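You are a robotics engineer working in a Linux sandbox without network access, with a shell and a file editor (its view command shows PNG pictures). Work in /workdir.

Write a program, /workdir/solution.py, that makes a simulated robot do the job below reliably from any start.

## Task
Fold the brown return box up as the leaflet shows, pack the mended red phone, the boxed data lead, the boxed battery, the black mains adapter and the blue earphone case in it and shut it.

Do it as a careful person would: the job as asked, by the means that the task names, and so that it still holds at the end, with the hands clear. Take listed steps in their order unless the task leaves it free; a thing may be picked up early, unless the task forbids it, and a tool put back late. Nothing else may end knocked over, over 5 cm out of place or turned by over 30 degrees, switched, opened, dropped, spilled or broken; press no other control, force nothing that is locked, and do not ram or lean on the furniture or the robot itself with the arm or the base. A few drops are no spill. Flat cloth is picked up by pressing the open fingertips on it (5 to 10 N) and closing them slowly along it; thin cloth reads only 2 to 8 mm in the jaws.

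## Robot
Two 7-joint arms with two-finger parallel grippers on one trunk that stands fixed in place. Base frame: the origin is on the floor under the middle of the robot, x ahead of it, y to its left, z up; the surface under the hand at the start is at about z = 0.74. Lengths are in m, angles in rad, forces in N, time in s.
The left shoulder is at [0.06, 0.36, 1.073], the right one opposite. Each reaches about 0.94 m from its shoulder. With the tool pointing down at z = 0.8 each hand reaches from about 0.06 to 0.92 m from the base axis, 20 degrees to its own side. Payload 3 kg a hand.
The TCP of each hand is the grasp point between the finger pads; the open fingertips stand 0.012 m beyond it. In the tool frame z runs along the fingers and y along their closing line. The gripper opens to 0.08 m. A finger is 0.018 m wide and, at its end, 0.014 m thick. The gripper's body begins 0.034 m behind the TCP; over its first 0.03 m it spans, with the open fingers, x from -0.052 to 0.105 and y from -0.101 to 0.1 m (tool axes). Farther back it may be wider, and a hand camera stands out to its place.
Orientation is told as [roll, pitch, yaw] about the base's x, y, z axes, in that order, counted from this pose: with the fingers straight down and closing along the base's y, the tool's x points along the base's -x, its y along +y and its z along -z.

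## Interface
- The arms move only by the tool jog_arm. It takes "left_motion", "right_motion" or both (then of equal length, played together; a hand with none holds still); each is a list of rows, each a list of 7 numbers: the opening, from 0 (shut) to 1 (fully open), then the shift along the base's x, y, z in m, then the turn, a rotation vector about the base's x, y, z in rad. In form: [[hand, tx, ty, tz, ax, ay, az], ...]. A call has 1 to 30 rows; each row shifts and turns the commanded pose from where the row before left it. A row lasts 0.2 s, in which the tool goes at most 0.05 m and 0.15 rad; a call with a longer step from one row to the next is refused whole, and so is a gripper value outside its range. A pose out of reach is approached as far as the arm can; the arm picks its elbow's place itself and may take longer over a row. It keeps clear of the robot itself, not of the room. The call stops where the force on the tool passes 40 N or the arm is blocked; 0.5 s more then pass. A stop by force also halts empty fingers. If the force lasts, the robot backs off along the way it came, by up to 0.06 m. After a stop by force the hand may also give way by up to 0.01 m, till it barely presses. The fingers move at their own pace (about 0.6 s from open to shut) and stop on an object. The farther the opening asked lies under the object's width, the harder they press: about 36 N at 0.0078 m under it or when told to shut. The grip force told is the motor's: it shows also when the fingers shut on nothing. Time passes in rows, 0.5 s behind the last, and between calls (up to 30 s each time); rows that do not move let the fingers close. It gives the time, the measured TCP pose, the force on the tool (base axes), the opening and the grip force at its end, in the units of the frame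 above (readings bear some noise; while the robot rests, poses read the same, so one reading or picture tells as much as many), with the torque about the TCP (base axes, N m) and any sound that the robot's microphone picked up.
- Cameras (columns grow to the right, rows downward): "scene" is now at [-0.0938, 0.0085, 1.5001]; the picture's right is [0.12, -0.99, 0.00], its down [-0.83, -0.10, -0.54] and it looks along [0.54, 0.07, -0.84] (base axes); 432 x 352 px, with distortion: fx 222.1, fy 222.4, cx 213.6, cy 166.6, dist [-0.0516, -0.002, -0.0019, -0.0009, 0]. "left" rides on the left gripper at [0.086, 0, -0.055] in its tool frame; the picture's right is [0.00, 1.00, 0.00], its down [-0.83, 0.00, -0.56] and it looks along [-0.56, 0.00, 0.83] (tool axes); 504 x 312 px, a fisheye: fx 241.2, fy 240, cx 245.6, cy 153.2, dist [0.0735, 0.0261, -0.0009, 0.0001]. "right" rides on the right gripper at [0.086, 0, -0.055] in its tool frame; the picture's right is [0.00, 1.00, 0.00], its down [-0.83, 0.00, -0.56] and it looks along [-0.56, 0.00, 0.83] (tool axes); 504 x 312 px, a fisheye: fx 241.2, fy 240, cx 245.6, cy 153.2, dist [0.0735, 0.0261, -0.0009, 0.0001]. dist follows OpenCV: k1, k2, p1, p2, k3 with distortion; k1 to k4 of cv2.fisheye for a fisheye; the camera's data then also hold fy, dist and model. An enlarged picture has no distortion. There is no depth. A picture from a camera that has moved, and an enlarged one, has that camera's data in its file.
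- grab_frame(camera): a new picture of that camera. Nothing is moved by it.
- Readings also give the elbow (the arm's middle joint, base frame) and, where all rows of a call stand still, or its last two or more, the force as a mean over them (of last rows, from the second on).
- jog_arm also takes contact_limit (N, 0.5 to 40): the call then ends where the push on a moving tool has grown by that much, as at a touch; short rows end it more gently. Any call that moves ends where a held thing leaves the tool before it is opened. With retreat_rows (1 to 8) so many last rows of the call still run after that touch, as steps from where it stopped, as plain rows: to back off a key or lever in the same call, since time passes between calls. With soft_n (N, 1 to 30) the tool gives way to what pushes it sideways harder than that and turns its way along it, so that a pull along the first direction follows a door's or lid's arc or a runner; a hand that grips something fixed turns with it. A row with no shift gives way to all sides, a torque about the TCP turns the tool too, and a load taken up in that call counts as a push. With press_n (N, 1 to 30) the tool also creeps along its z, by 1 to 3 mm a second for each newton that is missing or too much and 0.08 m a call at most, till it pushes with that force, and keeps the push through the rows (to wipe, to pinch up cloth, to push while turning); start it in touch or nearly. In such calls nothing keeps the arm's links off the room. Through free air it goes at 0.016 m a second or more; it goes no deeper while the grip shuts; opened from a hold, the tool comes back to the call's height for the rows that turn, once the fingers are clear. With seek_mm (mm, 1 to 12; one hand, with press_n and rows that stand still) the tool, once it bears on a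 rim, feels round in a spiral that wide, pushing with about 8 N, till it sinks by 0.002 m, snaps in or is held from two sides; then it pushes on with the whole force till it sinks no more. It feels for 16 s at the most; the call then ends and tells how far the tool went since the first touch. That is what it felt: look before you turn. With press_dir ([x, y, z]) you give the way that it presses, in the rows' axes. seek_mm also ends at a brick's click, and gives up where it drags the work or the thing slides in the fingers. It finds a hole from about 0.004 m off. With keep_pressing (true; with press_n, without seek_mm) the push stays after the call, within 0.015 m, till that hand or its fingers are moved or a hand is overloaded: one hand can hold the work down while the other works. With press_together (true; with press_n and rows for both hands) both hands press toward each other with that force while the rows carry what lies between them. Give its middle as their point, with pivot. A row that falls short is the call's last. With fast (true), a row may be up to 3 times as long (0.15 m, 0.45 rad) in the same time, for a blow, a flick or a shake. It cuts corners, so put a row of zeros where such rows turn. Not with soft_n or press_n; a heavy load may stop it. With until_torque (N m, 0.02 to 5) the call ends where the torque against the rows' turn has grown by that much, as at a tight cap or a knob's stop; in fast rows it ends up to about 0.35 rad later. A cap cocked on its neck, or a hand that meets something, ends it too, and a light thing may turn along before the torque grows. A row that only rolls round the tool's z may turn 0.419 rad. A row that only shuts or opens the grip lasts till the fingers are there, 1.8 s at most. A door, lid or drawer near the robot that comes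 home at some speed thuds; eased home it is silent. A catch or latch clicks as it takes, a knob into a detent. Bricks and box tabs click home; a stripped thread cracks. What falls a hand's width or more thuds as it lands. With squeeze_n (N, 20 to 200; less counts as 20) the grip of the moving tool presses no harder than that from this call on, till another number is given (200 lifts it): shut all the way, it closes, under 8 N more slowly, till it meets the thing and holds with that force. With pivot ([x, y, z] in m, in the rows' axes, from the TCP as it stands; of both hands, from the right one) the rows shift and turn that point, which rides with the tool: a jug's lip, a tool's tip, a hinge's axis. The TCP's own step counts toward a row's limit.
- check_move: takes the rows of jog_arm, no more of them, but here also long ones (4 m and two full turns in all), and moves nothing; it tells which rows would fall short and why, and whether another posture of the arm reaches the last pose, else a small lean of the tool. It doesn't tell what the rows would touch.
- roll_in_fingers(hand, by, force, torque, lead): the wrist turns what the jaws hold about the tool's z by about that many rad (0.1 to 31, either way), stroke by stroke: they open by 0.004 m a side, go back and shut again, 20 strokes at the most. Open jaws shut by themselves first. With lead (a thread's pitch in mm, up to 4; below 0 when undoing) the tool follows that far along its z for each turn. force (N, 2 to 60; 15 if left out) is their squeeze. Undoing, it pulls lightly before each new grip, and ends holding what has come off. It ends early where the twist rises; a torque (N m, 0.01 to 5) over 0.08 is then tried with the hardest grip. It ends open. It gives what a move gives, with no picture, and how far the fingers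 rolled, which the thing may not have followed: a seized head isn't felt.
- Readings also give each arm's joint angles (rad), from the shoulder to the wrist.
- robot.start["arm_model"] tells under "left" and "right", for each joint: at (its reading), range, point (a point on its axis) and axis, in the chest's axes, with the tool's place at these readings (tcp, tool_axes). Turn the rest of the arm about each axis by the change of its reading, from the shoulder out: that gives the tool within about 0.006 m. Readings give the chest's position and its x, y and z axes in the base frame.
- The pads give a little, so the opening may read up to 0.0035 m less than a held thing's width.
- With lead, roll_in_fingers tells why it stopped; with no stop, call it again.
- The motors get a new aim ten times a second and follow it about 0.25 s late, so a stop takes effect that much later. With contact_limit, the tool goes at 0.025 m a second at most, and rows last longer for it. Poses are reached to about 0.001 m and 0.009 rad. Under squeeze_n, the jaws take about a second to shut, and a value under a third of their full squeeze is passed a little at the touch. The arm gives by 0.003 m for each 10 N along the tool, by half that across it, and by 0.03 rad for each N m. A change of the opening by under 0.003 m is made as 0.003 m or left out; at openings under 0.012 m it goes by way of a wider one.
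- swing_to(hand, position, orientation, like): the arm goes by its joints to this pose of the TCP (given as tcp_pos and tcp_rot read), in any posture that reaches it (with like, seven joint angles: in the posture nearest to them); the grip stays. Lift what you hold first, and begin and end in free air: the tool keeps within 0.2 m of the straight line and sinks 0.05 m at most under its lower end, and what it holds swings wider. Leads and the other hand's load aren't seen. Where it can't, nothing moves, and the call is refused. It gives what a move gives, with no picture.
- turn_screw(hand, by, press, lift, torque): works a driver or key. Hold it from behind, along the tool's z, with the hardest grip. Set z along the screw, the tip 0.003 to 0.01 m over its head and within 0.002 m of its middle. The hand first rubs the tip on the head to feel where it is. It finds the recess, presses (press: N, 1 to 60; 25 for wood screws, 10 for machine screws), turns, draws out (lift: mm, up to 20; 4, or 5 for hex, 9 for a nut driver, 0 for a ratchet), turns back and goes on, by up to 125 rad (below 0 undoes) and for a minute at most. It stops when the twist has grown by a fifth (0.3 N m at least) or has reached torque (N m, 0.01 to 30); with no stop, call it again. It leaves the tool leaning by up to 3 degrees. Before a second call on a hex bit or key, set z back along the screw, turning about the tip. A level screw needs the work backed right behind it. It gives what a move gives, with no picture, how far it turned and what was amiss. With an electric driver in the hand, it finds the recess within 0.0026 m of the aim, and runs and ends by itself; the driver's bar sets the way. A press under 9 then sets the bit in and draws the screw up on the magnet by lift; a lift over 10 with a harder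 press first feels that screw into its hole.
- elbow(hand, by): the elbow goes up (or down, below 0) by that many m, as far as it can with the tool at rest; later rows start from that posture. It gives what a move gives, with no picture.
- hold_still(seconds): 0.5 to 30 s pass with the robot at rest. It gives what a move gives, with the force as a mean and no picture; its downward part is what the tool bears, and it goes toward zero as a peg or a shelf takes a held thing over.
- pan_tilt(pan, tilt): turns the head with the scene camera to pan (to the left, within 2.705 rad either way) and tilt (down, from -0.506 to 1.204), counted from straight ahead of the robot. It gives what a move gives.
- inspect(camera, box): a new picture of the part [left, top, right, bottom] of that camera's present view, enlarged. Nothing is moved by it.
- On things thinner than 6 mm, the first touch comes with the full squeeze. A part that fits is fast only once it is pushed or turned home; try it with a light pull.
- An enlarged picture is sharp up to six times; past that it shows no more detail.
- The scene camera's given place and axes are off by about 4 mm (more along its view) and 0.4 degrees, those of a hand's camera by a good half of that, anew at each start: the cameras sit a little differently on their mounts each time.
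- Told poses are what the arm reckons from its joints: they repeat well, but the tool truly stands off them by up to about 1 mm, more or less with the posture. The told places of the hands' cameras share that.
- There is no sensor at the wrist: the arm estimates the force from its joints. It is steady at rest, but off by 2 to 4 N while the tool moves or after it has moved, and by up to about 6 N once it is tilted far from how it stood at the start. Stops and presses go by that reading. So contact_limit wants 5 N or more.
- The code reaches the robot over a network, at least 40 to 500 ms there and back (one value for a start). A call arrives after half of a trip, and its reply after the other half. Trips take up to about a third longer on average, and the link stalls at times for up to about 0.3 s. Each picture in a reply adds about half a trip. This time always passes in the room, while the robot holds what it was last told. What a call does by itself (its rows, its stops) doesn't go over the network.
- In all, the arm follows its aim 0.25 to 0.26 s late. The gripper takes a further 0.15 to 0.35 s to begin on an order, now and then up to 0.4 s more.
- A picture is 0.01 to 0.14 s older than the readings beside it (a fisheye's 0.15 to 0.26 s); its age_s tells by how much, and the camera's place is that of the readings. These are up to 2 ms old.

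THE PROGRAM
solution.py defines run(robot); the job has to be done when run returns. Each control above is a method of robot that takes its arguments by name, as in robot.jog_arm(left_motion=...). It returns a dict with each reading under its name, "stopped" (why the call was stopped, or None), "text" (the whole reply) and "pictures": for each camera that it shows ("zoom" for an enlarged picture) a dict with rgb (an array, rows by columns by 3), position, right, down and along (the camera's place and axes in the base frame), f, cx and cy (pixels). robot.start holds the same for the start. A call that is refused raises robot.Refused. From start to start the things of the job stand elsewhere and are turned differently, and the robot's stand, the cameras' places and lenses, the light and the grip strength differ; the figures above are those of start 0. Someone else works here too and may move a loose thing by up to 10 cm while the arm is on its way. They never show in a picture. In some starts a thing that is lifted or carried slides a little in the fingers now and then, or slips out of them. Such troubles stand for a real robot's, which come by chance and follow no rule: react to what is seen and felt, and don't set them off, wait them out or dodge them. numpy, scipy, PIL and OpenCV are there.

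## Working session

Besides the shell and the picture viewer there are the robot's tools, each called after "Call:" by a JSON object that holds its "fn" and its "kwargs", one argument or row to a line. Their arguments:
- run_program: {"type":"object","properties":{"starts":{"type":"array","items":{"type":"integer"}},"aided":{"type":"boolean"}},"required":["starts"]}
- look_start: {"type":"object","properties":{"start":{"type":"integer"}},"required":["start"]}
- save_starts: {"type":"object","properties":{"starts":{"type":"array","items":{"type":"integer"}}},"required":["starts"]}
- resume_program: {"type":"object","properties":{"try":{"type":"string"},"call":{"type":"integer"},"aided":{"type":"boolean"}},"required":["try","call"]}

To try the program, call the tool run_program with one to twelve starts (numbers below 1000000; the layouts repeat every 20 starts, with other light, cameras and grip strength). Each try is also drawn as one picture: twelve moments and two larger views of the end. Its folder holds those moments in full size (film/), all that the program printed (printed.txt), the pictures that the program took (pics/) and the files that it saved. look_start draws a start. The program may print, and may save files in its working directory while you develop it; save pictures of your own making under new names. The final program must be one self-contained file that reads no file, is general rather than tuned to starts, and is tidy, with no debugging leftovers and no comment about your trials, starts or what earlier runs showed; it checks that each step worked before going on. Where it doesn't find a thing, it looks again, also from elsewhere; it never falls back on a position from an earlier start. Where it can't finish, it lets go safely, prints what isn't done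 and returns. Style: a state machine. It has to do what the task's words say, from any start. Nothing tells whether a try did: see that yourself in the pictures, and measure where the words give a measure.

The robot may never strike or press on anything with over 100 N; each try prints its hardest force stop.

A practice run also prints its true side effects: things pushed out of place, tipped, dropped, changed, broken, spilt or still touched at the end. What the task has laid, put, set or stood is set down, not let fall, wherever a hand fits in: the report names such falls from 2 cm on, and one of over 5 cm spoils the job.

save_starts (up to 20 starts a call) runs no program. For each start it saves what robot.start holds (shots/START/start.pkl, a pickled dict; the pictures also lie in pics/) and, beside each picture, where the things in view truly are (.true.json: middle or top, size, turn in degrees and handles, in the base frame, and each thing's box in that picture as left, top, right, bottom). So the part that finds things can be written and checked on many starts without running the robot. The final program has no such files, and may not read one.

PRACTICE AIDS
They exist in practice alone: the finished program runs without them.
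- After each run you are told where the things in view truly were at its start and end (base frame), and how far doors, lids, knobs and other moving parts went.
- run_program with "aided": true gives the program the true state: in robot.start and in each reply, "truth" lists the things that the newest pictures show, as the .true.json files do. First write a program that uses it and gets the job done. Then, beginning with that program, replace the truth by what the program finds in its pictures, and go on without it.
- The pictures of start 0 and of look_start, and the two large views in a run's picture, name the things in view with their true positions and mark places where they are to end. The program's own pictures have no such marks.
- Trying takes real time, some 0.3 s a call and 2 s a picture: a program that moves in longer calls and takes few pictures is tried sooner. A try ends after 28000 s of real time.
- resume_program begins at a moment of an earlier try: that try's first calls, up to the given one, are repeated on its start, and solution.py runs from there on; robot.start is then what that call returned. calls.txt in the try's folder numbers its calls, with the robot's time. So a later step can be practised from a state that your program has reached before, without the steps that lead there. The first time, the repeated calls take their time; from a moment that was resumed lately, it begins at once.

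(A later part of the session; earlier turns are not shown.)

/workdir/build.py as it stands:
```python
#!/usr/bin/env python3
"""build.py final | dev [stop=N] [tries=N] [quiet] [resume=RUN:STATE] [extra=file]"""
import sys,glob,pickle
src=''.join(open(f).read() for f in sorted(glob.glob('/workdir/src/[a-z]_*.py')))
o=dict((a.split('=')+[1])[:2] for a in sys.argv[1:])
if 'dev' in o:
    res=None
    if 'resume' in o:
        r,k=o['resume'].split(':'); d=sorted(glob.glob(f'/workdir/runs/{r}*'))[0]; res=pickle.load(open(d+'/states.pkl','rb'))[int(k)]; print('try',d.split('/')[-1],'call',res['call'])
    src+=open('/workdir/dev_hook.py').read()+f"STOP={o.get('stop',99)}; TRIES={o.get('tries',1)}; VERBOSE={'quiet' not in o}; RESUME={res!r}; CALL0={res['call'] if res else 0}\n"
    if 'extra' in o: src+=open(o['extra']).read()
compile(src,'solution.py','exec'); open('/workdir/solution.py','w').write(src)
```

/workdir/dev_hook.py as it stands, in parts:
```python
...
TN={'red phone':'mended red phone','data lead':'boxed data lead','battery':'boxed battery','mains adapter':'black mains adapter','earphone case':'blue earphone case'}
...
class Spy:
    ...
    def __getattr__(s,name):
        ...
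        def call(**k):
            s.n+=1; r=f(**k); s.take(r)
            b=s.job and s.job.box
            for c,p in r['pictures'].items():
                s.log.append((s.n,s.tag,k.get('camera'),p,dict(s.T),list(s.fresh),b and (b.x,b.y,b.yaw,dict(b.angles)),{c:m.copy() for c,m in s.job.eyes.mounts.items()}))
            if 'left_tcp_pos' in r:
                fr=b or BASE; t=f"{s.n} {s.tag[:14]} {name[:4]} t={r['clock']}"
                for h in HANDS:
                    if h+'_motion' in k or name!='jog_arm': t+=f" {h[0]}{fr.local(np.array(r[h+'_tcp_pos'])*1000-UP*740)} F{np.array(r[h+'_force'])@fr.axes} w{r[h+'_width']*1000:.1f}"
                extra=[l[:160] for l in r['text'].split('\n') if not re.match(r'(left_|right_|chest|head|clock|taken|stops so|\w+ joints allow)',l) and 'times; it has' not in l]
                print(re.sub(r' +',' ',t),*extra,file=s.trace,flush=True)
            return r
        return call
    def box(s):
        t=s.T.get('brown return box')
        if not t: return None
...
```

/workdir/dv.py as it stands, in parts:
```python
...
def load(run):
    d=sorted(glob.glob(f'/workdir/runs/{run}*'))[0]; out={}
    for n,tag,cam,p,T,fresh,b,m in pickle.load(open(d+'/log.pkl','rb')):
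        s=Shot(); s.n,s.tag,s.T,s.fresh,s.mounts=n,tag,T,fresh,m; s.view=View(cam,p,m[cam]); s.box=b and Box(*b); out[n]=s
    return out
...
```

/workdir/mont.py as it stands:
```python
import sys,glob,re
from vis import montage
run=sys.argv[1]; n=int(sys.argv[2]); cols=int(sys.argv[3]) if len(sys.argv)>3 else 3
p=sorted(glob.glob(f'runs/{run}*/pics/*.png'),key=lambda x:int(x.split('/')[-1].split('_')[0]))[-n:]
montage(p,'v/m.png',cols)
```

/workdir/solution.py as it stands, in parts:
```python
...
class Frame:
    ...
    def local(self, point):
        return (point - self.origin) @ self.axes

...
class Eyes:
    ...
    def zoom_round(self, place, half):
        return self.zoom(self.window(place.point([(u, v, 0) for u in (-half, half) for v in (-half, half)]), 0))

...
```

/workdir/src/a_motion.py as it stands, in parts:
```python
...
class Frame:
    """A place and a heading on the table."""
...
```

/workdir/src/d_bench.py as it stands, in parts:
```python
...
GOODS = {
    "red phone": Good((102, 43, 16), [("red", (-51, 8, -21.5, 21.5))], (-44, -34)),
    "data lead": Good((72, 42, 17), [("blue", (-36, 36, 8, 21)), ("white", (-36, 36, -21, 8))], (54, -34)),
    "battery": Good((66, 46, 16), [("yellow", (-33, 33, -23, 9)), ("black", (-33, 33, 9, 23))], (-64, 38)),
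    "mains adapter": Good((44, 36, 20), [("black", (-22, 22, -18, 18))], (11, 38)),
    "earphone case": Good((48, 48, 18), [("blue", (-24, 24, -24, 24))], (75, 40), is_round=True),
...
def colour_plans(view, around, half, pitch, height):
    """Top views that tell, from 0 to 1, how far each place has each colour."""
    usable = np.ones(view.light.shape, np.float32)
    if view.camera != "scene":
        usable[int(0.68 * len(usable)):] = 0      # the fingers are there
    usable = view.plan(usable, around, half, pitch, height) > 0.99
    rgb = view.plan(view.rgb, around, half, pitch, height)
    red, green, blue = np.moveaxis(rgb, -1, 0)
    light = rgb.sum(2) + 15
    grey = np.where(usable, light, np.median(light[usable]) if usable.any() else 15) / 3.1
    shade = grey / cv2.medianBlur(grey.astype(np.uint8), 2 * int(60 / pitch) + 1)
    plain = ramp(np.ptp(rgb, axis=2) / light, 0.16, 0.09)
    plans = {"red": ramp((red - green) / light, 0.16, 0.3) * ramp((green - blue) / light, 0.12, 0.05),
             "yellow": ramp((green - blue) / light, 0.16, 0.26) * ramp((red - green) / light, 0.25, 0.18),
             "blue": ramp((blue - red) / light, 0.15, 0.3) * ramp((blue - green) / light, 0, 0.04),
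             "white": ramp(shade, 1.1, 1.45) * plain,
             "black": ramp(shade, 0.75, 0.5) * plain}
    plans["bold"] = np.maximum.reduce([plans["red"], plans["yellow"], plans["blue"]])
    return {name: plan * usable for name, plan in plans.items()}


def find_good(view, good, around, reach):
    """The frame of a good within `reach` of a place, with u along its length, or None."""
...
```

Call:
{"fn": "resume_program", "kwargs": {
  "try": "062_start0",
  "call": 414,
  "aided": true
}}

```text
start 0: the program ran to its end; ended at 791 s after 94 calls; force stops 0; side effects: none; picture: runs/063_start0/film.png
truly, at the start (base frame, m): brown return box middle [0.434, 0.16, 0.741], turned 3.0 degrees; mended red phone middle [0.329, -0.192, 0.752], turned -90.0 degrees; brown return box inside top [0.434, 0.162, 0.743], turned 3.0 degrees; boxed data lead middle [0.404, -0.174, 0.752], turned -90.0 degrees; boxed battery middle [0.478, -0.212, 0.752], turned -90.0 degrees; black mains adapter middle [0.549, -0.168, 0.754], turned -90.0 degrees; blue earphone case middle [0.599, -0.23, 0.753], turned -90.0 degrees; box leaflet middle [0.789, 0.08, 0.873], turned -89.0 degrees; grey goods tray middle [0.461, -0.192, 0.744], turned -90.0 degrees; white charging lead middle [0.567, -0.31, 0.742]; brown return box right side middle [0.576, 0.167, 0.741], turned to 0.0 degrees (shut 90.0, open 0.0); black charging lead middle [0.567, -0.434, 0.742]; brown return box right front ear middle [0.581, 0.049, 0.741], turned to -0.0 degrees (shut 90.0, open 0.0); small flat plug middle [0.666, -0.284, 0.744], turned -90.0 degrees; wide plug middle [0.667, -0.336, 0.744], turned -90.0 degrees; brown return box right back ear middle [0.57, 0.284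, 0.741], turned to 0.0 degrees (shut 90.0, open 0.0)
truly, at the end (base frame, m): brown return box middle [0.516, -0.016, 0.741], turned 0.0 degrees; mended red phone middle [0.473, -0.054, 0.751], turned 1.0 degrees; brown return box inside top [0.516, -0.015, 0.743], turned 0.0 degrees; boxed data lead middle [0.572, -0.054, 0.751], turned 180.0 degrees; boxed battery middle [0.451, 0.022, 0.751], turned 0.0 degrees; black mains adapter middle [0.523, 0.023, 0.753], turned -180.0 degrees; blue earphone case middle [0.6, -0.23, 0.753], turned -90.0 degrees; brown return box right back ear middle [0.598, 0.074, 0.773], turned to 87.0 degrees (shut 90.0, open 0.0); brown return box back wall middle [0.515, 0.103, 0.754], turned to 23.4 degrees (shut 90.0, open 0.0); brown return box wall top middle [0.516, -0.105, 0.803], turned to 80.2 degrees (shut 90.0, open 0.0); brown return box left back ear middle [0.433, 0.072, 0.773], turned to 88.9 degrees (shut 90.0, open 0.0); brown return box right side middle [0.628, -0.016, 0.772], turned to 88.8 degrees (shut 90.0, open 0.0); brown return box inner wall middle [0.516, -0.101, 0.774], turned to 99.1 degrees (shut 90.0, open 0.0); brown return box left side middle [0.404, -0.017, 0.772], turned to 88.8 degrees (shut 90.0, open 0.0); brown return box front wall middle [0.516, -0.108, 0.772], turned to 89.6 degrees (shut 90.0, open 0.0); brown return box left front ear middle [0.434, -0.105, 0.773], turned to 89.6 degrees (shut 90.0, open 0.0)
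truly, parts that move: brown return box right side turns from 90 (shut) to 0 (open) degrees: 0 at the start, 0 to 88.8 on the way, 88.8 at the end; brown return box right front ear turns from 90 (shut) to 0 (open) degrees: -0 at the start, -0 to 89.6 on the way, 89.6 at the end; brown return box right back ear turns from 90 (shut) to 0 (open) degrees: 0 at the start, 0 to 87 on the way, 87 at the end; brown return box lid flap turns from 90 (shut) to 0 (open) degrees: 60.2 at the start, 31 to 69.9 on the way, 39.8 at the end; brown return box wall top turns from 90 (shut) to 0 (open) degrees: 80.2 at the start, 80.2 to 80.5 on the way, 80.2 at the end; brown return box inner wall turns from 90 (shut) to 0 (open) degrees: 99 at the start, 99 to 99.9 on the way, 99.1 at the end; brown return box front wall turns from 90 (shut) to 0 (open) degrees: 89.6 at the start, 89.6 to 89.7 on the way, 89.6 at the end; brown return box left side turns from 90 (shut) to 0 (open) degrees: 88.8 at the start, 88.8 to 88.8 on the way, 88.8 at the end
  look@418 (515,-17,0.3) err -0.6 -1.5 0.1 q=0.88
13 pack the data lead @418
14 pack the battery @447
15 pack the mains adapter @476
!! 15 pack the mains adapter @507: the mains adapter isn't in its place in the box
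   q [-0.508, -0.33, 0.002, 2.592, -0.002, 0.88, -1.293] [0.712, 0.45, -0.03, 2.03, 0.026, 0.66, 0.665]
   {'rbe': 87.0, 'bw': 23.4, 'wt': 80.2, 'lbe': 88.9, 'rs': 88.8, 'iw': 99.1, 'ls': 88.8, 'fw': 89.6, 'lfe': 89.6}
end state 15/18 calls 508 clock 790.4 real 108
```

```bash
cd /workdir; grep good@ runs/063_start0/trace.txt; python3 mont.py 063 7 3; ls runs/063_start0/pics
```

```text
    good@420 data lead scene (array([ 403.5, -176.7]), 270) (array([ 405., -174.,  752.]), -90.0, 0)
    good@423 data lead right (array([ 404.5, -173.7]), 270) (array([ 405., -174.,  752.]), -90.0, 0)
    good@447 data lead right (array([572.6, -53.2]), 180) (array([572., -54., 751.]), 180.0, 0)
    good@449 battery scene (array([ 477.5, -214.7]), 270) (array([ 479., -212.,  752.]), -90.0, 0)
    good@452 battery right (array([ 479.5, -212.7]), 270) (array([ 479., -212.,  752.]), -90.0, 0)
    good@476 battery right (array([451.2,  23.1]), 2) (array([451.,  22., 751.]), 0.0, 0)
    good@478 mains adapter scene (array([ 546.5, -161.7]), 90) (array([ 550., -168.,  754.]), -90.0, 0)
    good@481 mains adapter right (array([ 550.5, -163.7]), 90) (array([ 550., -168.,  754.]), -90.0, 0)
    good@507 mains adapter right None (array([523.,  23., 753.]), -180.0, 0)
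469_right.json
469_right.png
472_scene.json
472_scene.png
473_zoom.json
473_zoom.png
475_zoom.json
475_zoom.png
478_right.json
478_right.png
502_right.json
502_right.png
505_zoom.json
505_zoom.png
508_right.json
508_right.png
532_right.json
532_right.png
534_zoom.json
534_zoom.png
538_right.json
538_right.png
564_right.json
564_right.png
565_zoom.json
565_zoom.png
```

View /workdir/v/m.png

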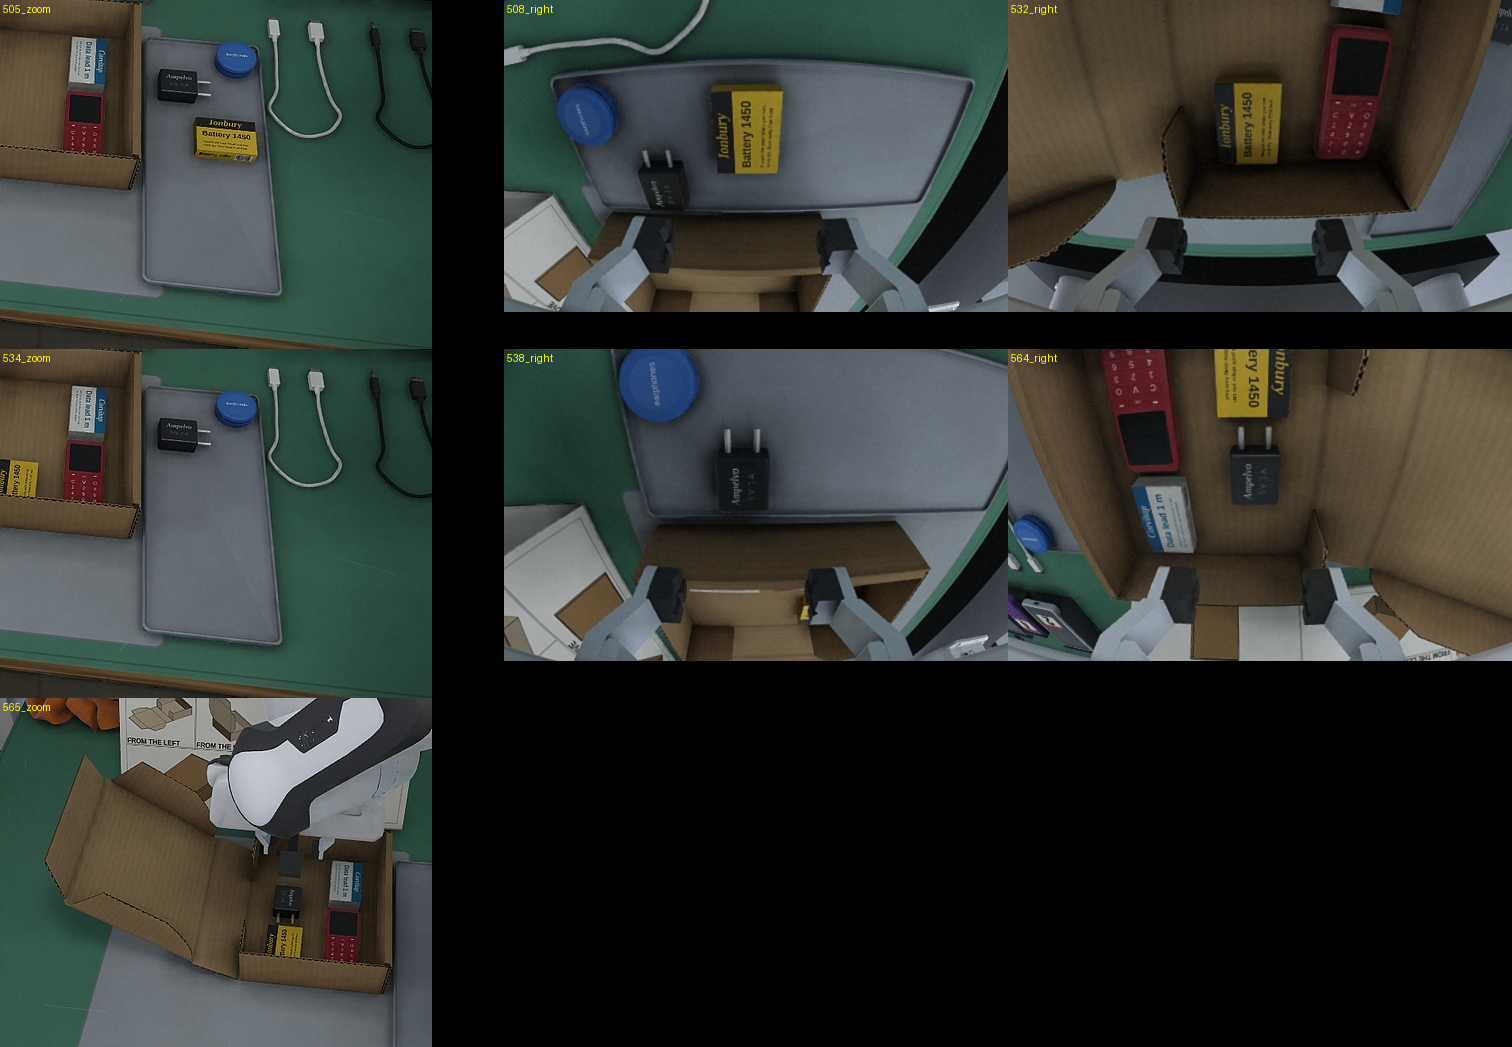

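```bash
cd /workdir; python3 - <<'E'
p='src/d_bench.py'; s=open(p).read()
s=s.replace('''    grey = np.where(usable, light, np.median(light[usable]) if usable.any() else 15) / 3.1
    shade = grey / cv2.medianBlur(grey.astype(np.uint8), 2 * int(60 / pitch) + 1)
''','''    value = rgb.max(2)
    value[~usable] = np.median(value[usable]) if usable.any() else 0
    shade = value / (cv2.medianBlur(value.astype(np.uint8), 2 * int(60 / pitch) + 1) + 1.0)
''')
open(p,'w').write(s)
E
./py <<'E'
S=load('063')
for n in (478,481,507):
    s=S[n]; t=s.T[TN['mains adapter']]; c=np.array(t['centre'])*1000
    f=find_good(s.view,GOODS['mains adapter'],Frame(*c[:2]),30); print(n,f and (f.origin,f.yaw),c)
E
python3 - <<'E'
import pickle
p='/workdir/runs/063_start0/states.pkl'; S=pickle.load(open(p,'rb')); S[16]=dict(S[115],state=16); pickle.dump(S,open(p,'wb'))
E
./build.py dev resume=063:16
```

```text
478 (array([ 547., -161.,    0.]), np.int64(90)) [ 550. -168.  754.]
481 (array([ 550., -164.,    0.]), np.int64(90)) [ 550. -168.  754.]
507 (array([526.,  24.,   0.]), np.int64(0)) [523.  23. 753.]
try 063_start0 call 508
```

Call:
{"fn": "resume_program", "kwargs": {
  "try": "063_start0",
  "call": 508,
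  "aided": true
}}

```text
start 0: the program ran to its end; ended at 912 s after 84 calls; force stops 0; side effects: none; picture: runs/064_start0/film.png
truly, at the start (base frame, m): brown return box middle [0.434, 0.16, 0.741], turned 3.0 degrees; mended red phone middle [0.329, -0.192, 0.752], turned -90.0 degrees; brown return box inside top [0.434, 0.162, 0.743], turned 3.0 degrees; boxed data lead middle [0.404, -0.174, 0.752], turned -90.0 degrees; boxed battery middle [0.478, -0.212, 0.752], turned -90.0 degrees; black mains adapter middle [0.549, -0.168, 0.754], turned -90.0 degrees; blue earphone case middle [0.599, -0.23, 0.753], turned -90.0 degrees; box leaflet middle [0.789, 0.08, 0.873], turned -89.0 degrees; grey goods tray middle [0.461, -0.192, 0.744], turned -90.0 degrees; white charging lead middle [0.567, -0.31, 0.742]; brown return box right side middle [0.576, 0.167, 0.741], turned to 0.0 degrees (shut 90.0, open 0.0); black charging lead middle [0.567, -0.434, 0.742]; brown return box right front ear middle [0.581, 0.049, 0.741], turned to -0.0 degrees (shut 90.0, open 0.0); small flat plug middle [0.666, -0.284, 0.744], turned -90.0 degrees; wide plug middle [0.667, -0.336, 0.744], turned -90.0 degrees; brown return box right back ear middle [0.57, 0.284, 0.741], turned to 0.0 degrees (shut 90.0, open 0.0)
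truly, at the end (base frame, m): brown return box middle [0.516, -0.007, 0.741], turned 1.0 degrees; mended red phone middle [0.473, -0.048, 0.751], turned 1.0 degrees; brown return box inside top [0.516, -0.005, 0.743], turned 1.0 degrees; boxed data lead middle [0.572, -0.046, 0.751], turned -180.0 degrees; boxed battery middle [0.451, 0.03, 0.751], turned 0.0 degrees; black mains adapter middle [0.523, 0.031, 0.753], turned 180.0 degrees; blue earphone case middle [0.593, 0.033, 0.752], turned 179.0 degrees; black charging lead middle [0.567, -0.434, 0.742]; white charging lead middle [0.568, -0.558, 0.742]; white charging lead middle [0.567, -0.31, 0.742]; wide plug middle [0.667, -0.46, 0.744], turned -90.0 degrees; round pin plug middle [0.67, -0.408, 0.744], turned -90.0 degrees; small flat plug middle [0.666, -0.532, 0.744], turned -90.0 degrees; wide plug middle [0.667, -0.336, 0.744], turned -90.0 degrees; grey goods tray middle [0.462, -0.192, 0.744], turned -90.0 degrees; wide plug middle [0.667, -0.584, 0.744], turned -90.0 degrees
truly, parts that move: brown return box right side turns from 90 (shut) to 0 (open) degrees: 0 at the start, 0 to 88.8 on the way, 88.8 at the end; brown return box right front ear turns from 90 (shut) to 0 (open) degrees: -0 at the start, -0 to -0 on the way, -0 at the end; brown return box right back ear turns from 90 (shut) to 0 (open) degrees: 0 at the start, 0 to 90.1 on the way, 90 at the end; brown return box wall top turns from 90 (shut) to 0 (open) degrees: 80.2 at the start, 80.2 to 80.2 on the way, 80.2 at the end; brown return box inner wall turns from 90 (shut) to 0 (open) degrees: 99.1 at the start, 99.1 to 99.1 on the way, 99.1 at the end; brown return box front wall turns from 90 (shut) to 0 (open) degrees: 89.6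 at the start, 89.6 to 89.6 on the way, 89.6 at the end; brown return box left side turns from 90 (shut) to 0 (open) degrees: 88.8 at the start, 88.8 to 88.8 on the way, 88.8 at the end; brown return box left back ear turns from 90 (shut) to 0 (open) degrees: 88.9 at the start, 88.9 to 90.1 on the way, 89.1 at the end
  look@514 (515,-17,0.3) err -0.6 -1.4 0.1 q=0.88
16 pack the earphone case @514
17 shut the lid @561
  look@565 (515,-17,0.3) err -0.6 -1.5 0.1 q=0.88
!! 17 shut the lid @591: the box isn't to be found
   q [-0.52, -0.332, 0.01, 2.595, 0.012, 0.876, -1.304] [0.063, -0.391, -0.265, 2.637, -0.124, 0.883, -0.885]
   {'wt': 80.2}
end state 17/18 calls 592 clock 909.0 real 133
```

```bash
cd /workdir; grep -A60 "^17 shut" runs/064_start0/trace.txt | cut -c1-150; python3 mont.py 064 3 3
```

```text
17 shut the lid @561
562 shut the lid jog_ t=856.8 l[-91.5 577.9 269.7] F[ 0.8 -0.2 0.9] w80.0 r[ -68.9 -423.3 270.3] F[-2. -0.7 -1.5] w56.3
563 shut the lid swin t=858.5 l[-91.7 578.2 269.8] F[-0.1 0.8 0.2] w80.0 r[ -68. -422.3 270. ] F[-2.3 -0.3 -1.4] w56.3
564 shut the lid jog_ t=859.4 r[ -68. -422.4 270.1] F[-2.3 -0.7 -1.3] w56.3
    fit 515.4 -17.0 0.3 q=0.86
    fit 515.4 -17.5 0.3 q=0.88
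  look@565 (515,-17,0.3) err -0.6 -1.5 0.1 q=0.88
566 shut the lid jog_ t=863.1 l[-35.1 438.9 255.2] F[0.5 1.2 1.5] w80.0 r[ -34.6 -125. 130.1] F[-3.5 -1.2 -1.4] w80.0
568 shut the lid jog_ t=864.5 r[ -35. -115. 49.5] F[-2.6 -1.7 -1.1] w80.0
569 shut the lid jog_ t=865.6 r[ -34.6 -107.4 49.2] F[-2.5 -2.7 -1.5] w80.0
570 shut the lid swin t=867.9 l[-34.8 439. 114.6] F[ 0.1 -0.6 0.1] w80.0 r[ -34.5 -107.5 49.2] F[-2.5 -2.7 -0.8] w80.0
571 shut the lid jog_ t=868.7 l[-35. 439.1 114.5] F[-0. -0.6 0.2] w80.0
572 shut the lid jog_ t=870.0 l[-35.9 418.1 16.1] F[-1.2 -1.1 1.4] w80.0
573 shut the lid jog_ t=876.6 l[-36.2 181.2 69. ] F[-1. 2.4 1.6] w80.0
574 shut the lid jog_ t=877.7 l[-35.3 162.4 59.1] F[0.4 2.7 4.7] w80.0
575 shut the lid jog_ t=879.8 r[ -0.3 -148.5 171.9] F[-4.6 -1.7 -3. ] w45.0
576 shut the lid jog_ t=881.9 l[-35.4 151.1 46. ] F[-0.2 1. 6.4] w64.0
577 shut the lid jog_ t=883.0 r[ -0.5 -105.4 177.2] F[-2.5 -1.8 -1.4] w0.0
578 shut the lid jog_ t=888.0 r[ -0.3 -91.4 81.8] F[-2.4 -2.8 -0.9] w0.0
579 shut the lid jog_ t=890.1 l[-34.9 148.1 41.3] F[-1.7 5. 18.7] w54.0
580 shut the lid jog_ t=893.0 r[ -0.3 -66.8 117.1] F[-0.1 -5.8 -8.3] w0.0
581 shut the lid jog_ t=895.6 r[ -0. -69.7 81.2] F[ -3.6 -15.4 0. ] w0.0
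582 shut the lid jog_ t=898.9 l[-36. 190.4 139.5] F[-0.2 -0.1 -0.3] w54.0
583 shut the lid jog_ t=900.1 r[ -0.3 -65.5 107.3] F[-2.2 -2.5 -1.3] w0.0
584 shut the lid jog_ t=903.6 l[-93.2 579.5 269.6] F[1.6 0.3 1.6] w54.0 r[ -68.3 -421.6 269.4] F[-2.8 0.4 -1.3] w0.0
585 shut the lid swin t=908.1 l[-92. 578. 270.1] F[-0.9 0.4 0.8] w54.0 r[ -68.5 -421.5 269.4] F[-1.7 -1. -1.4] w0.0
586 shut the lid jog_ t=909.0 l[-92.4 578.3 270. ] F[-0.7 -0.4 1. ] w54.0
    fit 515.6 -7.2 0.5 q=0.54
    fit 515.8 -6.9 0.6 q=0.55
    fit 515.7 -7.2 0.5 q=0.53
    fit 515.9 -10.4 0.6 q=0.55
    fit 515.7 -7.2 0.5 q=0.53
    fit 515.8 -10.6 0.6 q=0.56
!! 17 shut the lid @591: the box isn't to be found
```

View /workdir/v/m.png

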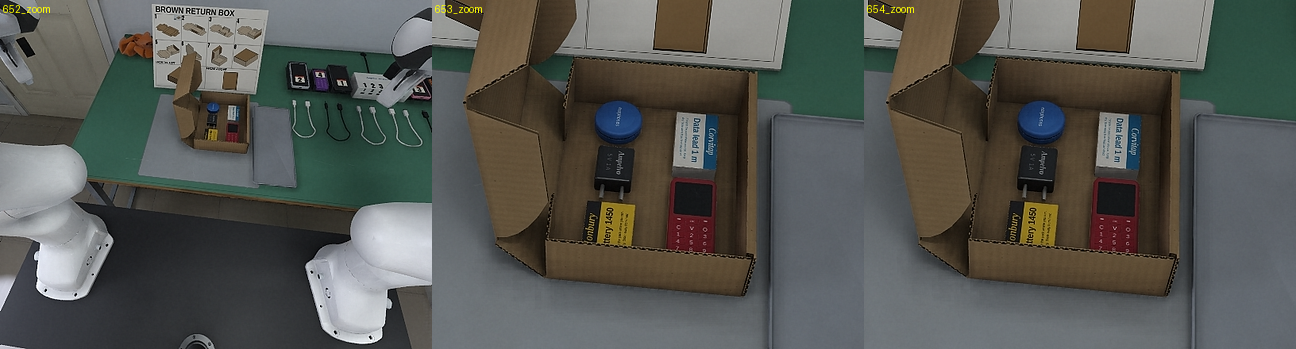

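```bash
cd /workdir; ls runs/064_start0/film runs/049_start0; cat runs/049_start0/printed.txt | cut -c1-200 | head -60; ls runs/049_start0/*.py
```

```text
runs/049_start0:
calls.txt
film
film.png
pics
printed.txt
solution.py

runs/064_start0/film:
00_674s.png
01_710s.png
02_710s.png
03_748s.png
04_788s.png
05_788s.png
06_799s.png
07_799s.png
08_841s.png
09_888s.png
10_888s.png
11_912s.png
      wt=79.4 lf=93.2 bw=87.3 lbe=89.4 iw=99.8 fw=89.6 l=83.5 rbe=89.4 (0.515, -0.007, 0.0, 0)
z90 t=697.8  l [-35.1 148.1 34.5] e[-0.5 0. -1. ] F[-0.9 -1. 2.9] w0.0545 r [ 0.1 -63.8 97.2] e[ 0.1 1.6 -0.1] F[-2.5 -0.9 -0.5] w0.0
      lf=92.2 l=85.9 rlw=88.0
z80 t=699.3  l [-35. 148.2 34. ] e[-0.4 0.1 -1.5] F[-1.2 -1.1 0.9] w0.0545 r [ 0.2 -63.7 87.4] e[0.2 1.7 0.1] F[-3.3 -2.5 0.4] w0.0
      lf=90.2 l=89.2
z75 t=700.5  l [-35. 148.2 34.1] e[-0.4 0.1 -1.4] F[-1.1 -1.1 1. ] w0.0545 r [ 0. -63.7 82. ] e[ 0. 1.7 -0.3] F[-3.2 -2. 0.6] w0.0
      lf=88.8 l=90.9
z72 t=701.6  l [-35. 148.2 34.1] e[-0.4 0.1 -1.4] F[-1.1 -1.1 0.9] w0.0545 r [ -0.2 -64. 79. ] e[-0.2 1.4 -0.3] F[-3.1 -0.9 0.4] w0.0
      lf=88.0 l=91.9
z69 t=702.7  l [-35. 148.2 34.1] e[-0.4 0.1 -1.4] F[-1.1 -1.1 0.9] w0.0545 r [ -0.2 -64.1 76.3] e[-0.2 1.3 0. ] F[-2.6 -0.3 0.8] w0.0
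      lf=87.1 bw=88.0 l=92.8
left off t=706.2  l [-35.3 189.9 138.1] e[-0.3 -0.1 -1.9] F[-0.7 0.7 0.7] w0.0545 r [ 0.1 -63.9 75.6] e[ 0.1 1.5 -0.7] F[-2.7 -1. -0.8] w0.0
      llw=88.3 rs=89.4 ls=89.4
      
      
      
runs/049_start0/solution.py
```

View /workdir/runs/064_start0/film.png

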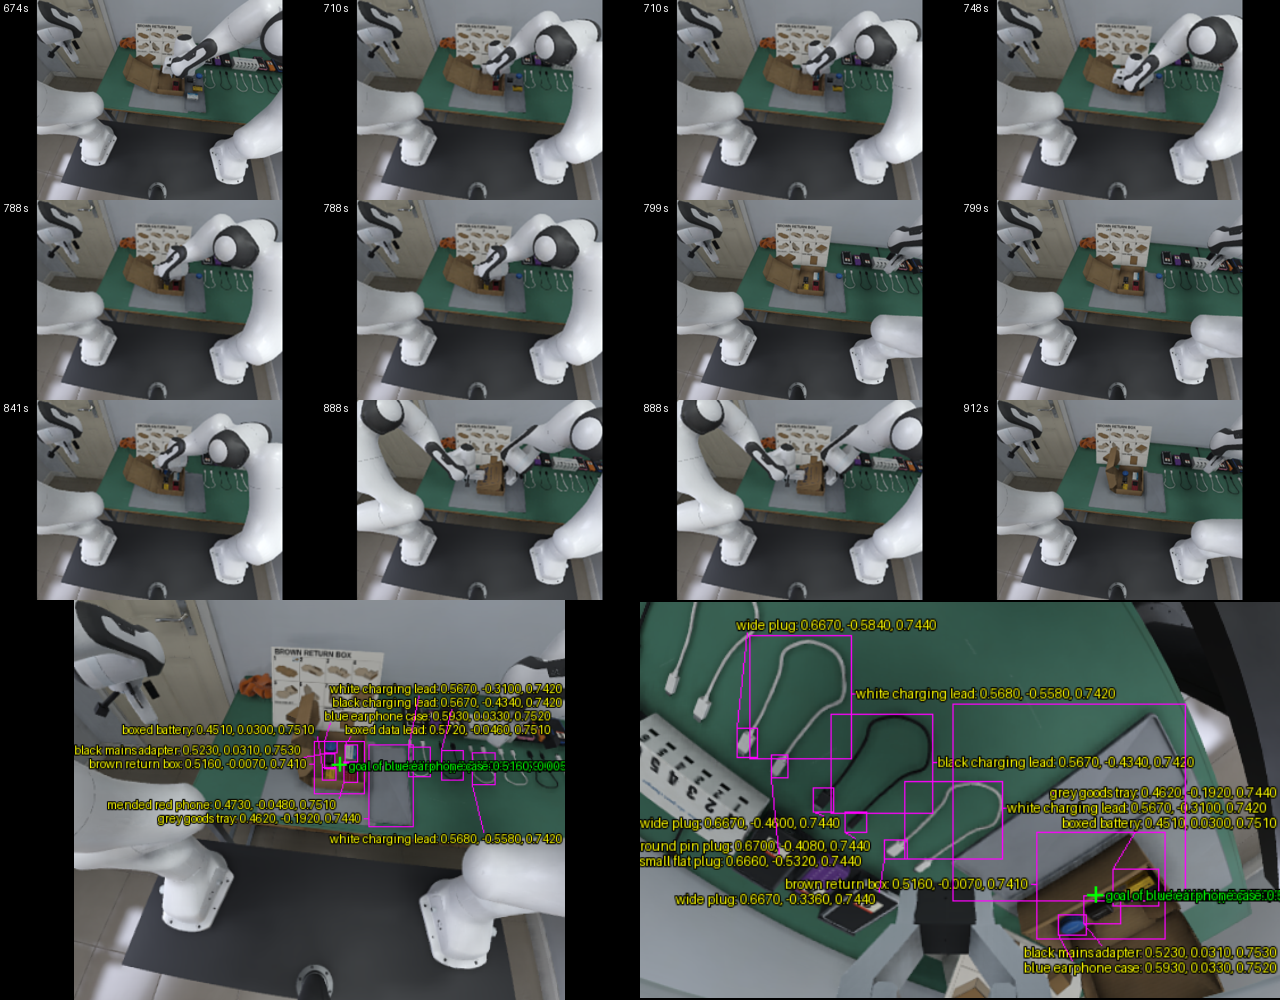

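```bash
cd /workdir; python3 - <<'E'
p='dev_hook.py'; s=open(p).read()
s=s.replace("""                print(re.sub(r' +',' ',t),*extra,file=s.trace,flush=True)
""","""                print(re.sub(r' +',' ',t),*extra,file=s.trace,flush=True)
                if WATCH and name=='jog_arm' and b and WATCH[0]<=s.n<=WATCH[1]:
                    s.job.eyes.zoom_round(b,170); t=s.box(); e=b.local(t.origin)
                    print('      ',*[f"{''.join(w[0] for w in k[17:].split())}={x['now']}" for k,x in s.fresh.items() if 'now' in x],f'box {e[0]:.1f} {e[1]:.1f} {t.yaw-b.yaw:.1f}',file=s.trace,flush=True)
""")
open(p,'w').write(s)
p='build.py'; s=open(p).read()
s=s.replace("RESUME={res!r};","WATCH={o.get('watch',None)}; RESUME={res!r};")
open(p,'w').write(s)
E
./build.py dev resume=064:17 watch=575,999; sed -n '/^def run/,$p' runs/048_start0/solution.py | head -60; cat runs/048_start0/printed.txt | cut -c1-220
```

```text
try 064_start0 call 561
def run(robot):
    b=Bot(robot); M=b.M; b.op['right']=0
    b.frame((0.515,-0.007),0)
    RR=b.ori(-90,-25)
    E=lambda v,z,u=0:(M(u,v-13.4,z+7.3),RR)
    def T(v,z):
        fl=14+12.4*min(1,(64-(z-47.5))/40)
        return (M(-35,v+101,z-35.3),b.ori(180),min(1,2*(v+101-fl-96)/80))
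    b.go('left',op=T(50,80)[2]); b.show('narrow','left'); b.view(M(0,30,90),20)
    b.path('left',[T(50,80)],step=0.008); b.show('down','left'); b.view(M(0,30,90),20)
    b.path('right',[E(-125,175),E(-92,170)])
    for w in ([(-92,150),(-92,135),(-90,122),(-85,110),(-78,101)],[(-74,96),(-74,86),(-78,74)]):
        b.path('right',[E(*x) for x in w],step=0.006); b.show(f'p{w[-1]}'); b.view(M(0,-30,90),20)
    for t in ((49,76),(48,73),(48,70)):
        b.move(left=[T(*t)],step=0.004); b.show(f'l{t}'); b.view(M(0,0,90),15)
    b.snap('left'); b.view(M(0,-30,90),40)
narrow t=679.2  l [-35. 151.3 48.4] e[ 0.3 -0.4 -0.4] F[0.8 2.6 4.8] w0.0628
      lf=40.2 bw=90.4 lbe=90.0 wt=79.4 rbe=90.1 l=57.1 fw=89.6 iw=99.8 ls=88.7 (0.515, -0.007, 0.0, 0)
down t=680.5  l [-34.7 149.6 44.8] e[ 0.3 -1.4 0.1] F[0.5 1.7 4.2] w0.0628
      l=65.0
p(-78, 101) t=685.5  l [-34.5 150.8 43.8] e[ 0.5 -0.2 -0.9] F[0.2 3. 1.6] w0.0625 r [ 0.8 -92.4 108.3] e[ 0.8 -1. 0. ] F[-0.6 -3.6 1. ] w0.0
      lf=83.3 bw=86.4 lbe=89.3 l=73.8 rbe=89.3 rlw=87.6
p(-78, 74) t=687.7  l [-34.5 150.4 44.2] e[ 0.5 -0.6 -0.5] F[0.4 2.4 2.2] w0.0625 r [ 0.1 -91.8 81.5] e[ 0.1 -0.4 0.2] F[-2.8 -4.3 -0.9] w0.0
      lf=99.4 l=72.1
l(49, 76) t=689.5  l [-34.9 149.5 41.4] e[ 0.1 -0.5 0.7] F[0.7 1. 5.2] w0.0575 r [ 0.2 -92. 81.6] e[ 0.2 -0.6 0.3] F[-2.4 -4.7 -1.1] w0.0
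      lf=97.0 l=76.6
l(48, 73) t=691.1  l [-34.8 148.4 37.5] e[ 0.2 -0.6 -0.2] F[0.9 0.8 3.5] w0.0545 r [ 0.6 -92.6 81.6] e[ 0.6 -1.2 0.3] F[-2.5 -5.9 -1.1] w0.0
      lf=94.5 l=81.6
l(48, 70) t=692.2  l [-34.4 148. 35.8] e[ 0.6 -1. 1.1] F[-1. 0.4 5.3] w0.054 r [ 0.6 -92.9 81.7] e[ 0.6 -1.5 0.4] F[-2.5 -6.4 -1. ] w0.0
      lf=93.2 bw=87.3 l=83.5
      
```

Call:
{"fn": "resume_program", "kwargs": {
  "try": "064_start0",
  "call": 561,
  "aided": true
}}

```text
start 0: the program crashed; ended at 854 s after 1 calls; force stops 0; side effects: home earphones was dropped, not set down; blue earphone case was let fall 5 cm into its place; picture: runs/065_start0/film.png
truly, at the start (base frame, m): brown return box middle [0.434, 0.16, 0.741], turned 3.0 degrees; mended red phone middle [0.329, -0.192, 0.752], turned -90.0 degrees; brown return box inside top [0.434, 0.162, 0.743], turned 3.0 degrees; boxed data lead middle [0.404, -0.174, 0.752], turned -90.0 degrees; boxed battery middle [0.478, -0.212, 0.752], turned -90.0 degrees; black mains adapter middle [0.549, -0.168, 0.754], turned -90.0 degrees; blue earphone case middle [0.599, -0.23, 0.753], turned -90.0 degrees; box leaflet middle [0.789, 0.08, 0.873], turned -89.0 degrees; grey goods tray middle [0.461, -0.192, 0.744], turned -90.0 degrees; white charging lead middle [0.567, -0.31, 0.742]; brown return box right side middle [0.576, 0.167, 0.741], turned to 0.0 degrees (shut 90.0, open 0.0); black charging lead middle [0.567, -0.434, 0.742]; brown return box right front ear middle [0.581, 0.049, 0.741], turned to -0.0 degrees (shut 90.0, open 0.0); small flat plug middle [0.666, -0.284, 0.744], turned -90.0 degrees; wide plug middle [0.667, -0.336, 0.744], turned -90.0 degrees; brown return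 box right back ear middle [0.57, 0.284, 0.741], turned to 0.0 degrees (shut 90.0, open 0.0)
truly, at the end (base frame, m): brown return box middle [0.516, -0.016, 0.741], turned 0.0 degrees; mended red phone middle [0.473, -0.054, 0.751], turned 1.0 degrees; brown return box inside top [0.516, -0.015, 0.743], turned 0.0 degrees; boxed data lead middle [0.572, -0.054, 0.751], turned 180.0 degrees; boxed battery middle [0.451, 0.022, 0.751], turned 0.0 degrees; black mains adapter middle [0.523, 0.023, 0.753], turned 180.0 degrees; blue earphone case middle [0.566, -0.229, 0.753], turned -89.0 degrees; brown return box lid flap middle [0.514, 0.285, 0.884], turned to 39.8 degrees (shut 90.0, open 0.0); white charging lead middle [0.568, -0.558, 0.742]; wide plug middle [0.667, -0.656, 0.744], turned -90.0 degrees; brown return box left lid wing middle [0.406, 0.194, 0.835], turned to 85.7 degrees (shut 90.0, open 0.0); wide plug middle [0.667, -0.584, 0.744], turned -90.0 degrees; brown return box lid middle [0.515, 0.204, 0.812], turned to 9.1 degrees (shut 90.0, open 0.0); small flat plug middle [0.666, -0.532, 0.744], turned -90.0 degrees; black charging lead middle [0.567, -0.434, 0.742]
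truly, parts that move: brown return box right side turns from 90 (shut) to 0 (open) degrees: 0 at the start, 0 to 88.8 on the way, 88.8 at the end; brown return box right front ear turns from 90 (shut) to 0 (open) degrees: -0 at the start, -0 to -0 on the way, -0 at the end; brown return box right back ear turns from 90 (shut) to 0 (open) degrees: 0 at the start, 0 to 87 on the way, 87 at the end; brown return box back wall turns from 90 (shut) to 0 (open) degrees: 23.4 at the start, 23.4 to 23.4 on the way, 23.4 at the end; brown return box wall top turns from 90 (shut) to 0 (open) degrees: 80.2 at the start, 80.2 to 80.2 on the way, 80.2 at the end; brown return box left back ear turns from 90 (shut) to 0 (open) degrees: 88.9 at the start, 88.9 to 88.9 on the way, 88.9 at the end; brown return box inner wall turns from 90 (shut) to 0 (open) degrees: 99.1 at the start, 99.1 to 99.1 on the way, 99.1 at the end; brown return box left side turns from 90 (shut) to 0 (open) degrees: 88.8 at the start, 88.8 to 88.8 on the way, 88.8 at the end
Traceback (most recent call last):
  File "solution.py", line 1318, in run
    if job.box and state not in OVERRIDE: job.look()
                                          ~~~~~~~~^^
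  File "solution.py", line 1280, in look
    _look(job,*creases,**k); t=SPY.box(); b=job.box
    ~~~~~^^^^^^^^^^^^^^^^^^
  File "solution.py", line 927, in look
    self.arms.park(height=self.headroom())
    ~~~~~~~~~~~~~~^^^^^^^^^^^^^^^^^^^^^^^^
  File "solution.py", line 211, in park
    self.travel(height, **goals)
    ~~~~~~~~~~~^^^^^^^^^^^^^^^^^
  File "solution.py", line 194, in travel
    self.move(step=45, **{hand: self._route(hand, goal, height) for hand, goal in goals.items()})
    ~~~~~~~~~^^^^^^^^^^^^^^^^^^^^^^^^^^^^^^^^^^^^^^^^^^^^^^^^^^^^^^^^^^^^^^^^^^^^^^^^^^^^^^^^^^^^
  File "solution.py", line 163, in move
    raise Slip(why) if "held thing" in why else Setback(why)
<run_path>.Setback: a hand fell short of its aim
```

```bash
cd /workdir; grep -A52 "^16 pack" runs/064_start0/trace.txt | cut -c1-150; sed -n '555,563p' runs/064_start0/calls.txt | cut -c1-160; cat runs/065_start0/trace.txt
```

```text
16 pack the earphone case @514
515 pack the earph jog_ t=800.9 r[ -68.4 -422.4 269.7] F[-1.4 -0.4 -1.2] w43.5
    good@516 earphone case scene (array([ 598.5, -232.7]), 0) (array([ 600., -230.,  753.]), -90.0, 0)
517 pack the earph jog_ t=803.8 r[ 81.7 -214.9 110.1] F[-2.6 -1.6 -1.3] w63.5
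518 pack the earph hold t=804.9 l[-91.7 578. 269.8] F[ 0.5 -0.4 0.6] w80.0 r[ 81.5 -215.9 110.1] F[-1.3 -0.7 -1.4] w63.5
    good@519 earphone case right (array([ 599.5, -231.7]), 0) (array([ 600., -230.,  753.]), -90.0, 0)
520 pack the earph jog_ t=806.6 r[ 82.7 -215. 38.1] F[-2.4 -0.4 -1.6] w63.5
521 pack the earph jog_ t=807.4 r[ 82.3 -215. 36. ] F[-2.1 -0.9 -0.7] w63.5
522 pack the earph jog_ t=808.3 r[ 82.5 -214.9 34.1] F[-1.3 0.3 -0.6] w63.5
523 pack the earph jog_ t=809.2 r[ 82.6 -214.9 32.3] F[-2.1 -0.6 -1.3] w63.5
524 pack the earph jog_ t=810.1 r[ 82.4 -215. 29.6] F[-2.2 -0.2 -1.3] w63.5
525 pack the earph jog_ t=811.0 r[ 82.5 -214.6 27.1] F[-2.7 -2. -1.6] w63.5
526 pack the earph jog_ t=811.8 r[ 82.5 -214.8 25.2] F[-2.2 -1.3 -1.6] w63.5
527 pack the earph jog_ t=812.7 r[ 82.3 -214.9 22.3] F[-1.2 -0.2 -0.1] w63.5
528 pack the earph jog_ t=813.5 r[ 82.5 -214.9 21.1] F[-4.2 -0.3 2. ] w63.5
529 pack the earph jog_ t=814.4 r[ 82.6 -214.9 20.9] F[-5.8 -0.4 6.2] w63.3
530 pack the earph jog_ t=815.3 r[ 82.5 -214.8 22.2] F[-2.8 -0.8 -1.4] w63.5
531 pack the earph jog_ t=817.0 r[ 82.4 -214.8 22.4] F[-2.6 -0.8 -1.4] w47.0
532 pack the earph hold t=818.2 l[-91.7 578.1 269.8] F[-0.2 -0.1 0.4] w80.0 r[ 82.4 -214.8 22.4] F[-2.7 -0.8 -1.4] w47.0
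533 pack the earph jog_ t=819.5 r[ 72.9 -214.6 22.4] F[-2.7 -0.1 -1.4] w47.0
534 pack the earph jog_ t=820.7 r[ 73. -214.7 22.4] F[-2.7 0. -1.5] w57.0
535 pack the earph hold t=822.0 l[-91.7 578.1 269.8] F[-0.2 -0.1 0.3] w80.0 r[ 73. -214.7 22.4] F[-2.7 0. -1.5] w57.0
536 pack the earph jog_ t=822.9 r[ 72.9 -214.8 21.1] F[-3.2 -0.7 2. ] w57.0
537 pack the earph jog_ t=823.7 r[ 73. -214.8 20.6] F[-4.7 -1.2 5.6] w56.5
538 pack the earph jog_ t=824.6 r[ 72.7 -214.7 22.2] F[-1.6 0.4 -0.8] w57.0
539 pack the earph jog_ t=826.0 r[ 72.6 -214.8 22.2] F[-1.2 0.4 0. ] w47.0
540 pack the earph hold t=827.2 l[-91.7 578.1 269.8] F[-0.3 -0.2 0.4] w80.0 r[ 72.6 -214.8 22.2] F[-1.1 0.4 -0.2] w47.0
541 pack the earph jog_ t=828.5 r[ 62.8 -214.9 22.2] F[-1.5 0.4 -1.2] w47.0
542 pack the earph jog_ t=829.8 r[ 62.9 -214.8 22.2] F[-1.8 0.4 -1.5] w57.0
543 pack the earph hold t=831.0 l[-91.7 578.1 269.8] F[-0.3 -0.1 0.4] w80.0 r[ 62.9 -214.7 22.1] F[-1.7 0.5 -1.5] w57.0
544 pack the earph jog_ t=831.9 r[ 63. -214.9 20. ] F[-1.9 0. -1.2] w57.0
545 pack the earph jog_ t=832.7 r[ 63. -214.8 18. ] F[-1.6 -0.2 -0.6] w57.0
546 pack the earph jog_ t=834.4 r[ 62.9 -214.9 17.8] F[-1.6 -0.1 -0.6] w47.3
547 pack the earph hold t=835.7 l[-91.7 578.1 269.8] F[-0.3 -0.1 0.3] w80.0 r[ 62.9 -214.9 17.8] F[-1.7 -0.2 -0.6] w47.3
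548 pack the earph jog_ t=836.7 r[ 62.9 -214.6 27.7] F[-2.2 -0.1 -1.5] w47.3
549 pack the earph jog_ t=841.3 r[74.8 39.8 37.8] F[-2.6 -0.7 -1.8] w47.3
550 pack the earph jog_ t=842.2 r[75. 39.8 36.6] F[-3.6 -1.1 -1.7] w47.3
551 pack the earph jog_ t=843.0 r[75.1 39.8 34.3] F[-1.9 -0.6 -2.8] w47.3
552 pack the earph jog_ t=843.9 r[74.8 40.1 32. ] F[-1.9 -0.1 -1.9] w47.3
553 pack the earph jog_ t=844.7 r[74.9 39.9 30. ] F[-1.9 -0.4 -1.6] w47.3
554 pack the earph jog_ t=845.6 r[74.9 39.8 27.7] F[-2.3 -0.3 -1.4] w47.3
555 pack the earph jog_ t=846.5 r[75. 39.8 25.6] F[-1.9 -0.4 -0.3] w47.3
556 pack the earph jog_ t=847.3 r[75. 40.1 23.7] F[-3.2 -0.5 -1.1] w47.3
557 pack the earph jog_ t=848.5 r[75. 40. 23.7] F[-3.3 -0.6 -0.7] w56.3
558 pack the earph hold t=849.8 l[-91.7 578.1 269.8] F[-0.5 0. 0.6] w80.0 r[75. 40. 23.7] F[-3.2 -0.6 -0.7] w56.3
559 pack the earph jog_ t=851.5 r[ 75.4 39.4 120.4] F[-1.4 -0.6 -2.1] w56.3
560 pack the earph hold t=852.6 l[-91.7 578.1 269.8] F[-0.6 -0.2 1. ] w80.0 r[ 75.3 39.6 120.2] F[-1.8 -1.1 -2. ] w56.3
    good@561 earphone case right (array([589.1,  25. ]), 0) (array([593.,  25., 752.]), 178.0, 0)
17 shut the lid @561
562 shut the lid jog_ t=856.8 l[-91.5 577.9 269.7] F[ 0.8 -0.2 0.9] w80.0 r[ -68.9 -423.3 270.3] F[-2. -0.7 -1.5] w56.3
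563 shut the lid swin t=858.5 l[-91.7 578.2 269.8] F[-0.1 0.8 0.2] w80.0 r[ -68. -422.3 270. ] F[-2.3 -0.3 -1.4] w56.3
564 shut the lid jog_ t=859.4 r[ -68. -422.4 270.1] F[-2.3 -0.7 -1.3] w56.3
    fit 515.4 -17.0 0.3 q=0.86
555 846.5 s jog_arm
556 847.3 s jog_arm
557 848.5 s jog_arm
558 849.8 s hold_still
559 851.5 s jog_arm
560 852.6 s hold_still
561 852.9 s grab_frame
562 856.8 s jog_arm
563 858.5 s swing_to
562 jog_ t=853.7 l[-91.6 577.6 270.1] F[-0.2 0.4 1.9] w80.0 r[ -79.5 -665.8 332.5] F[-0.9 0.1 -1.6] w56.5
```

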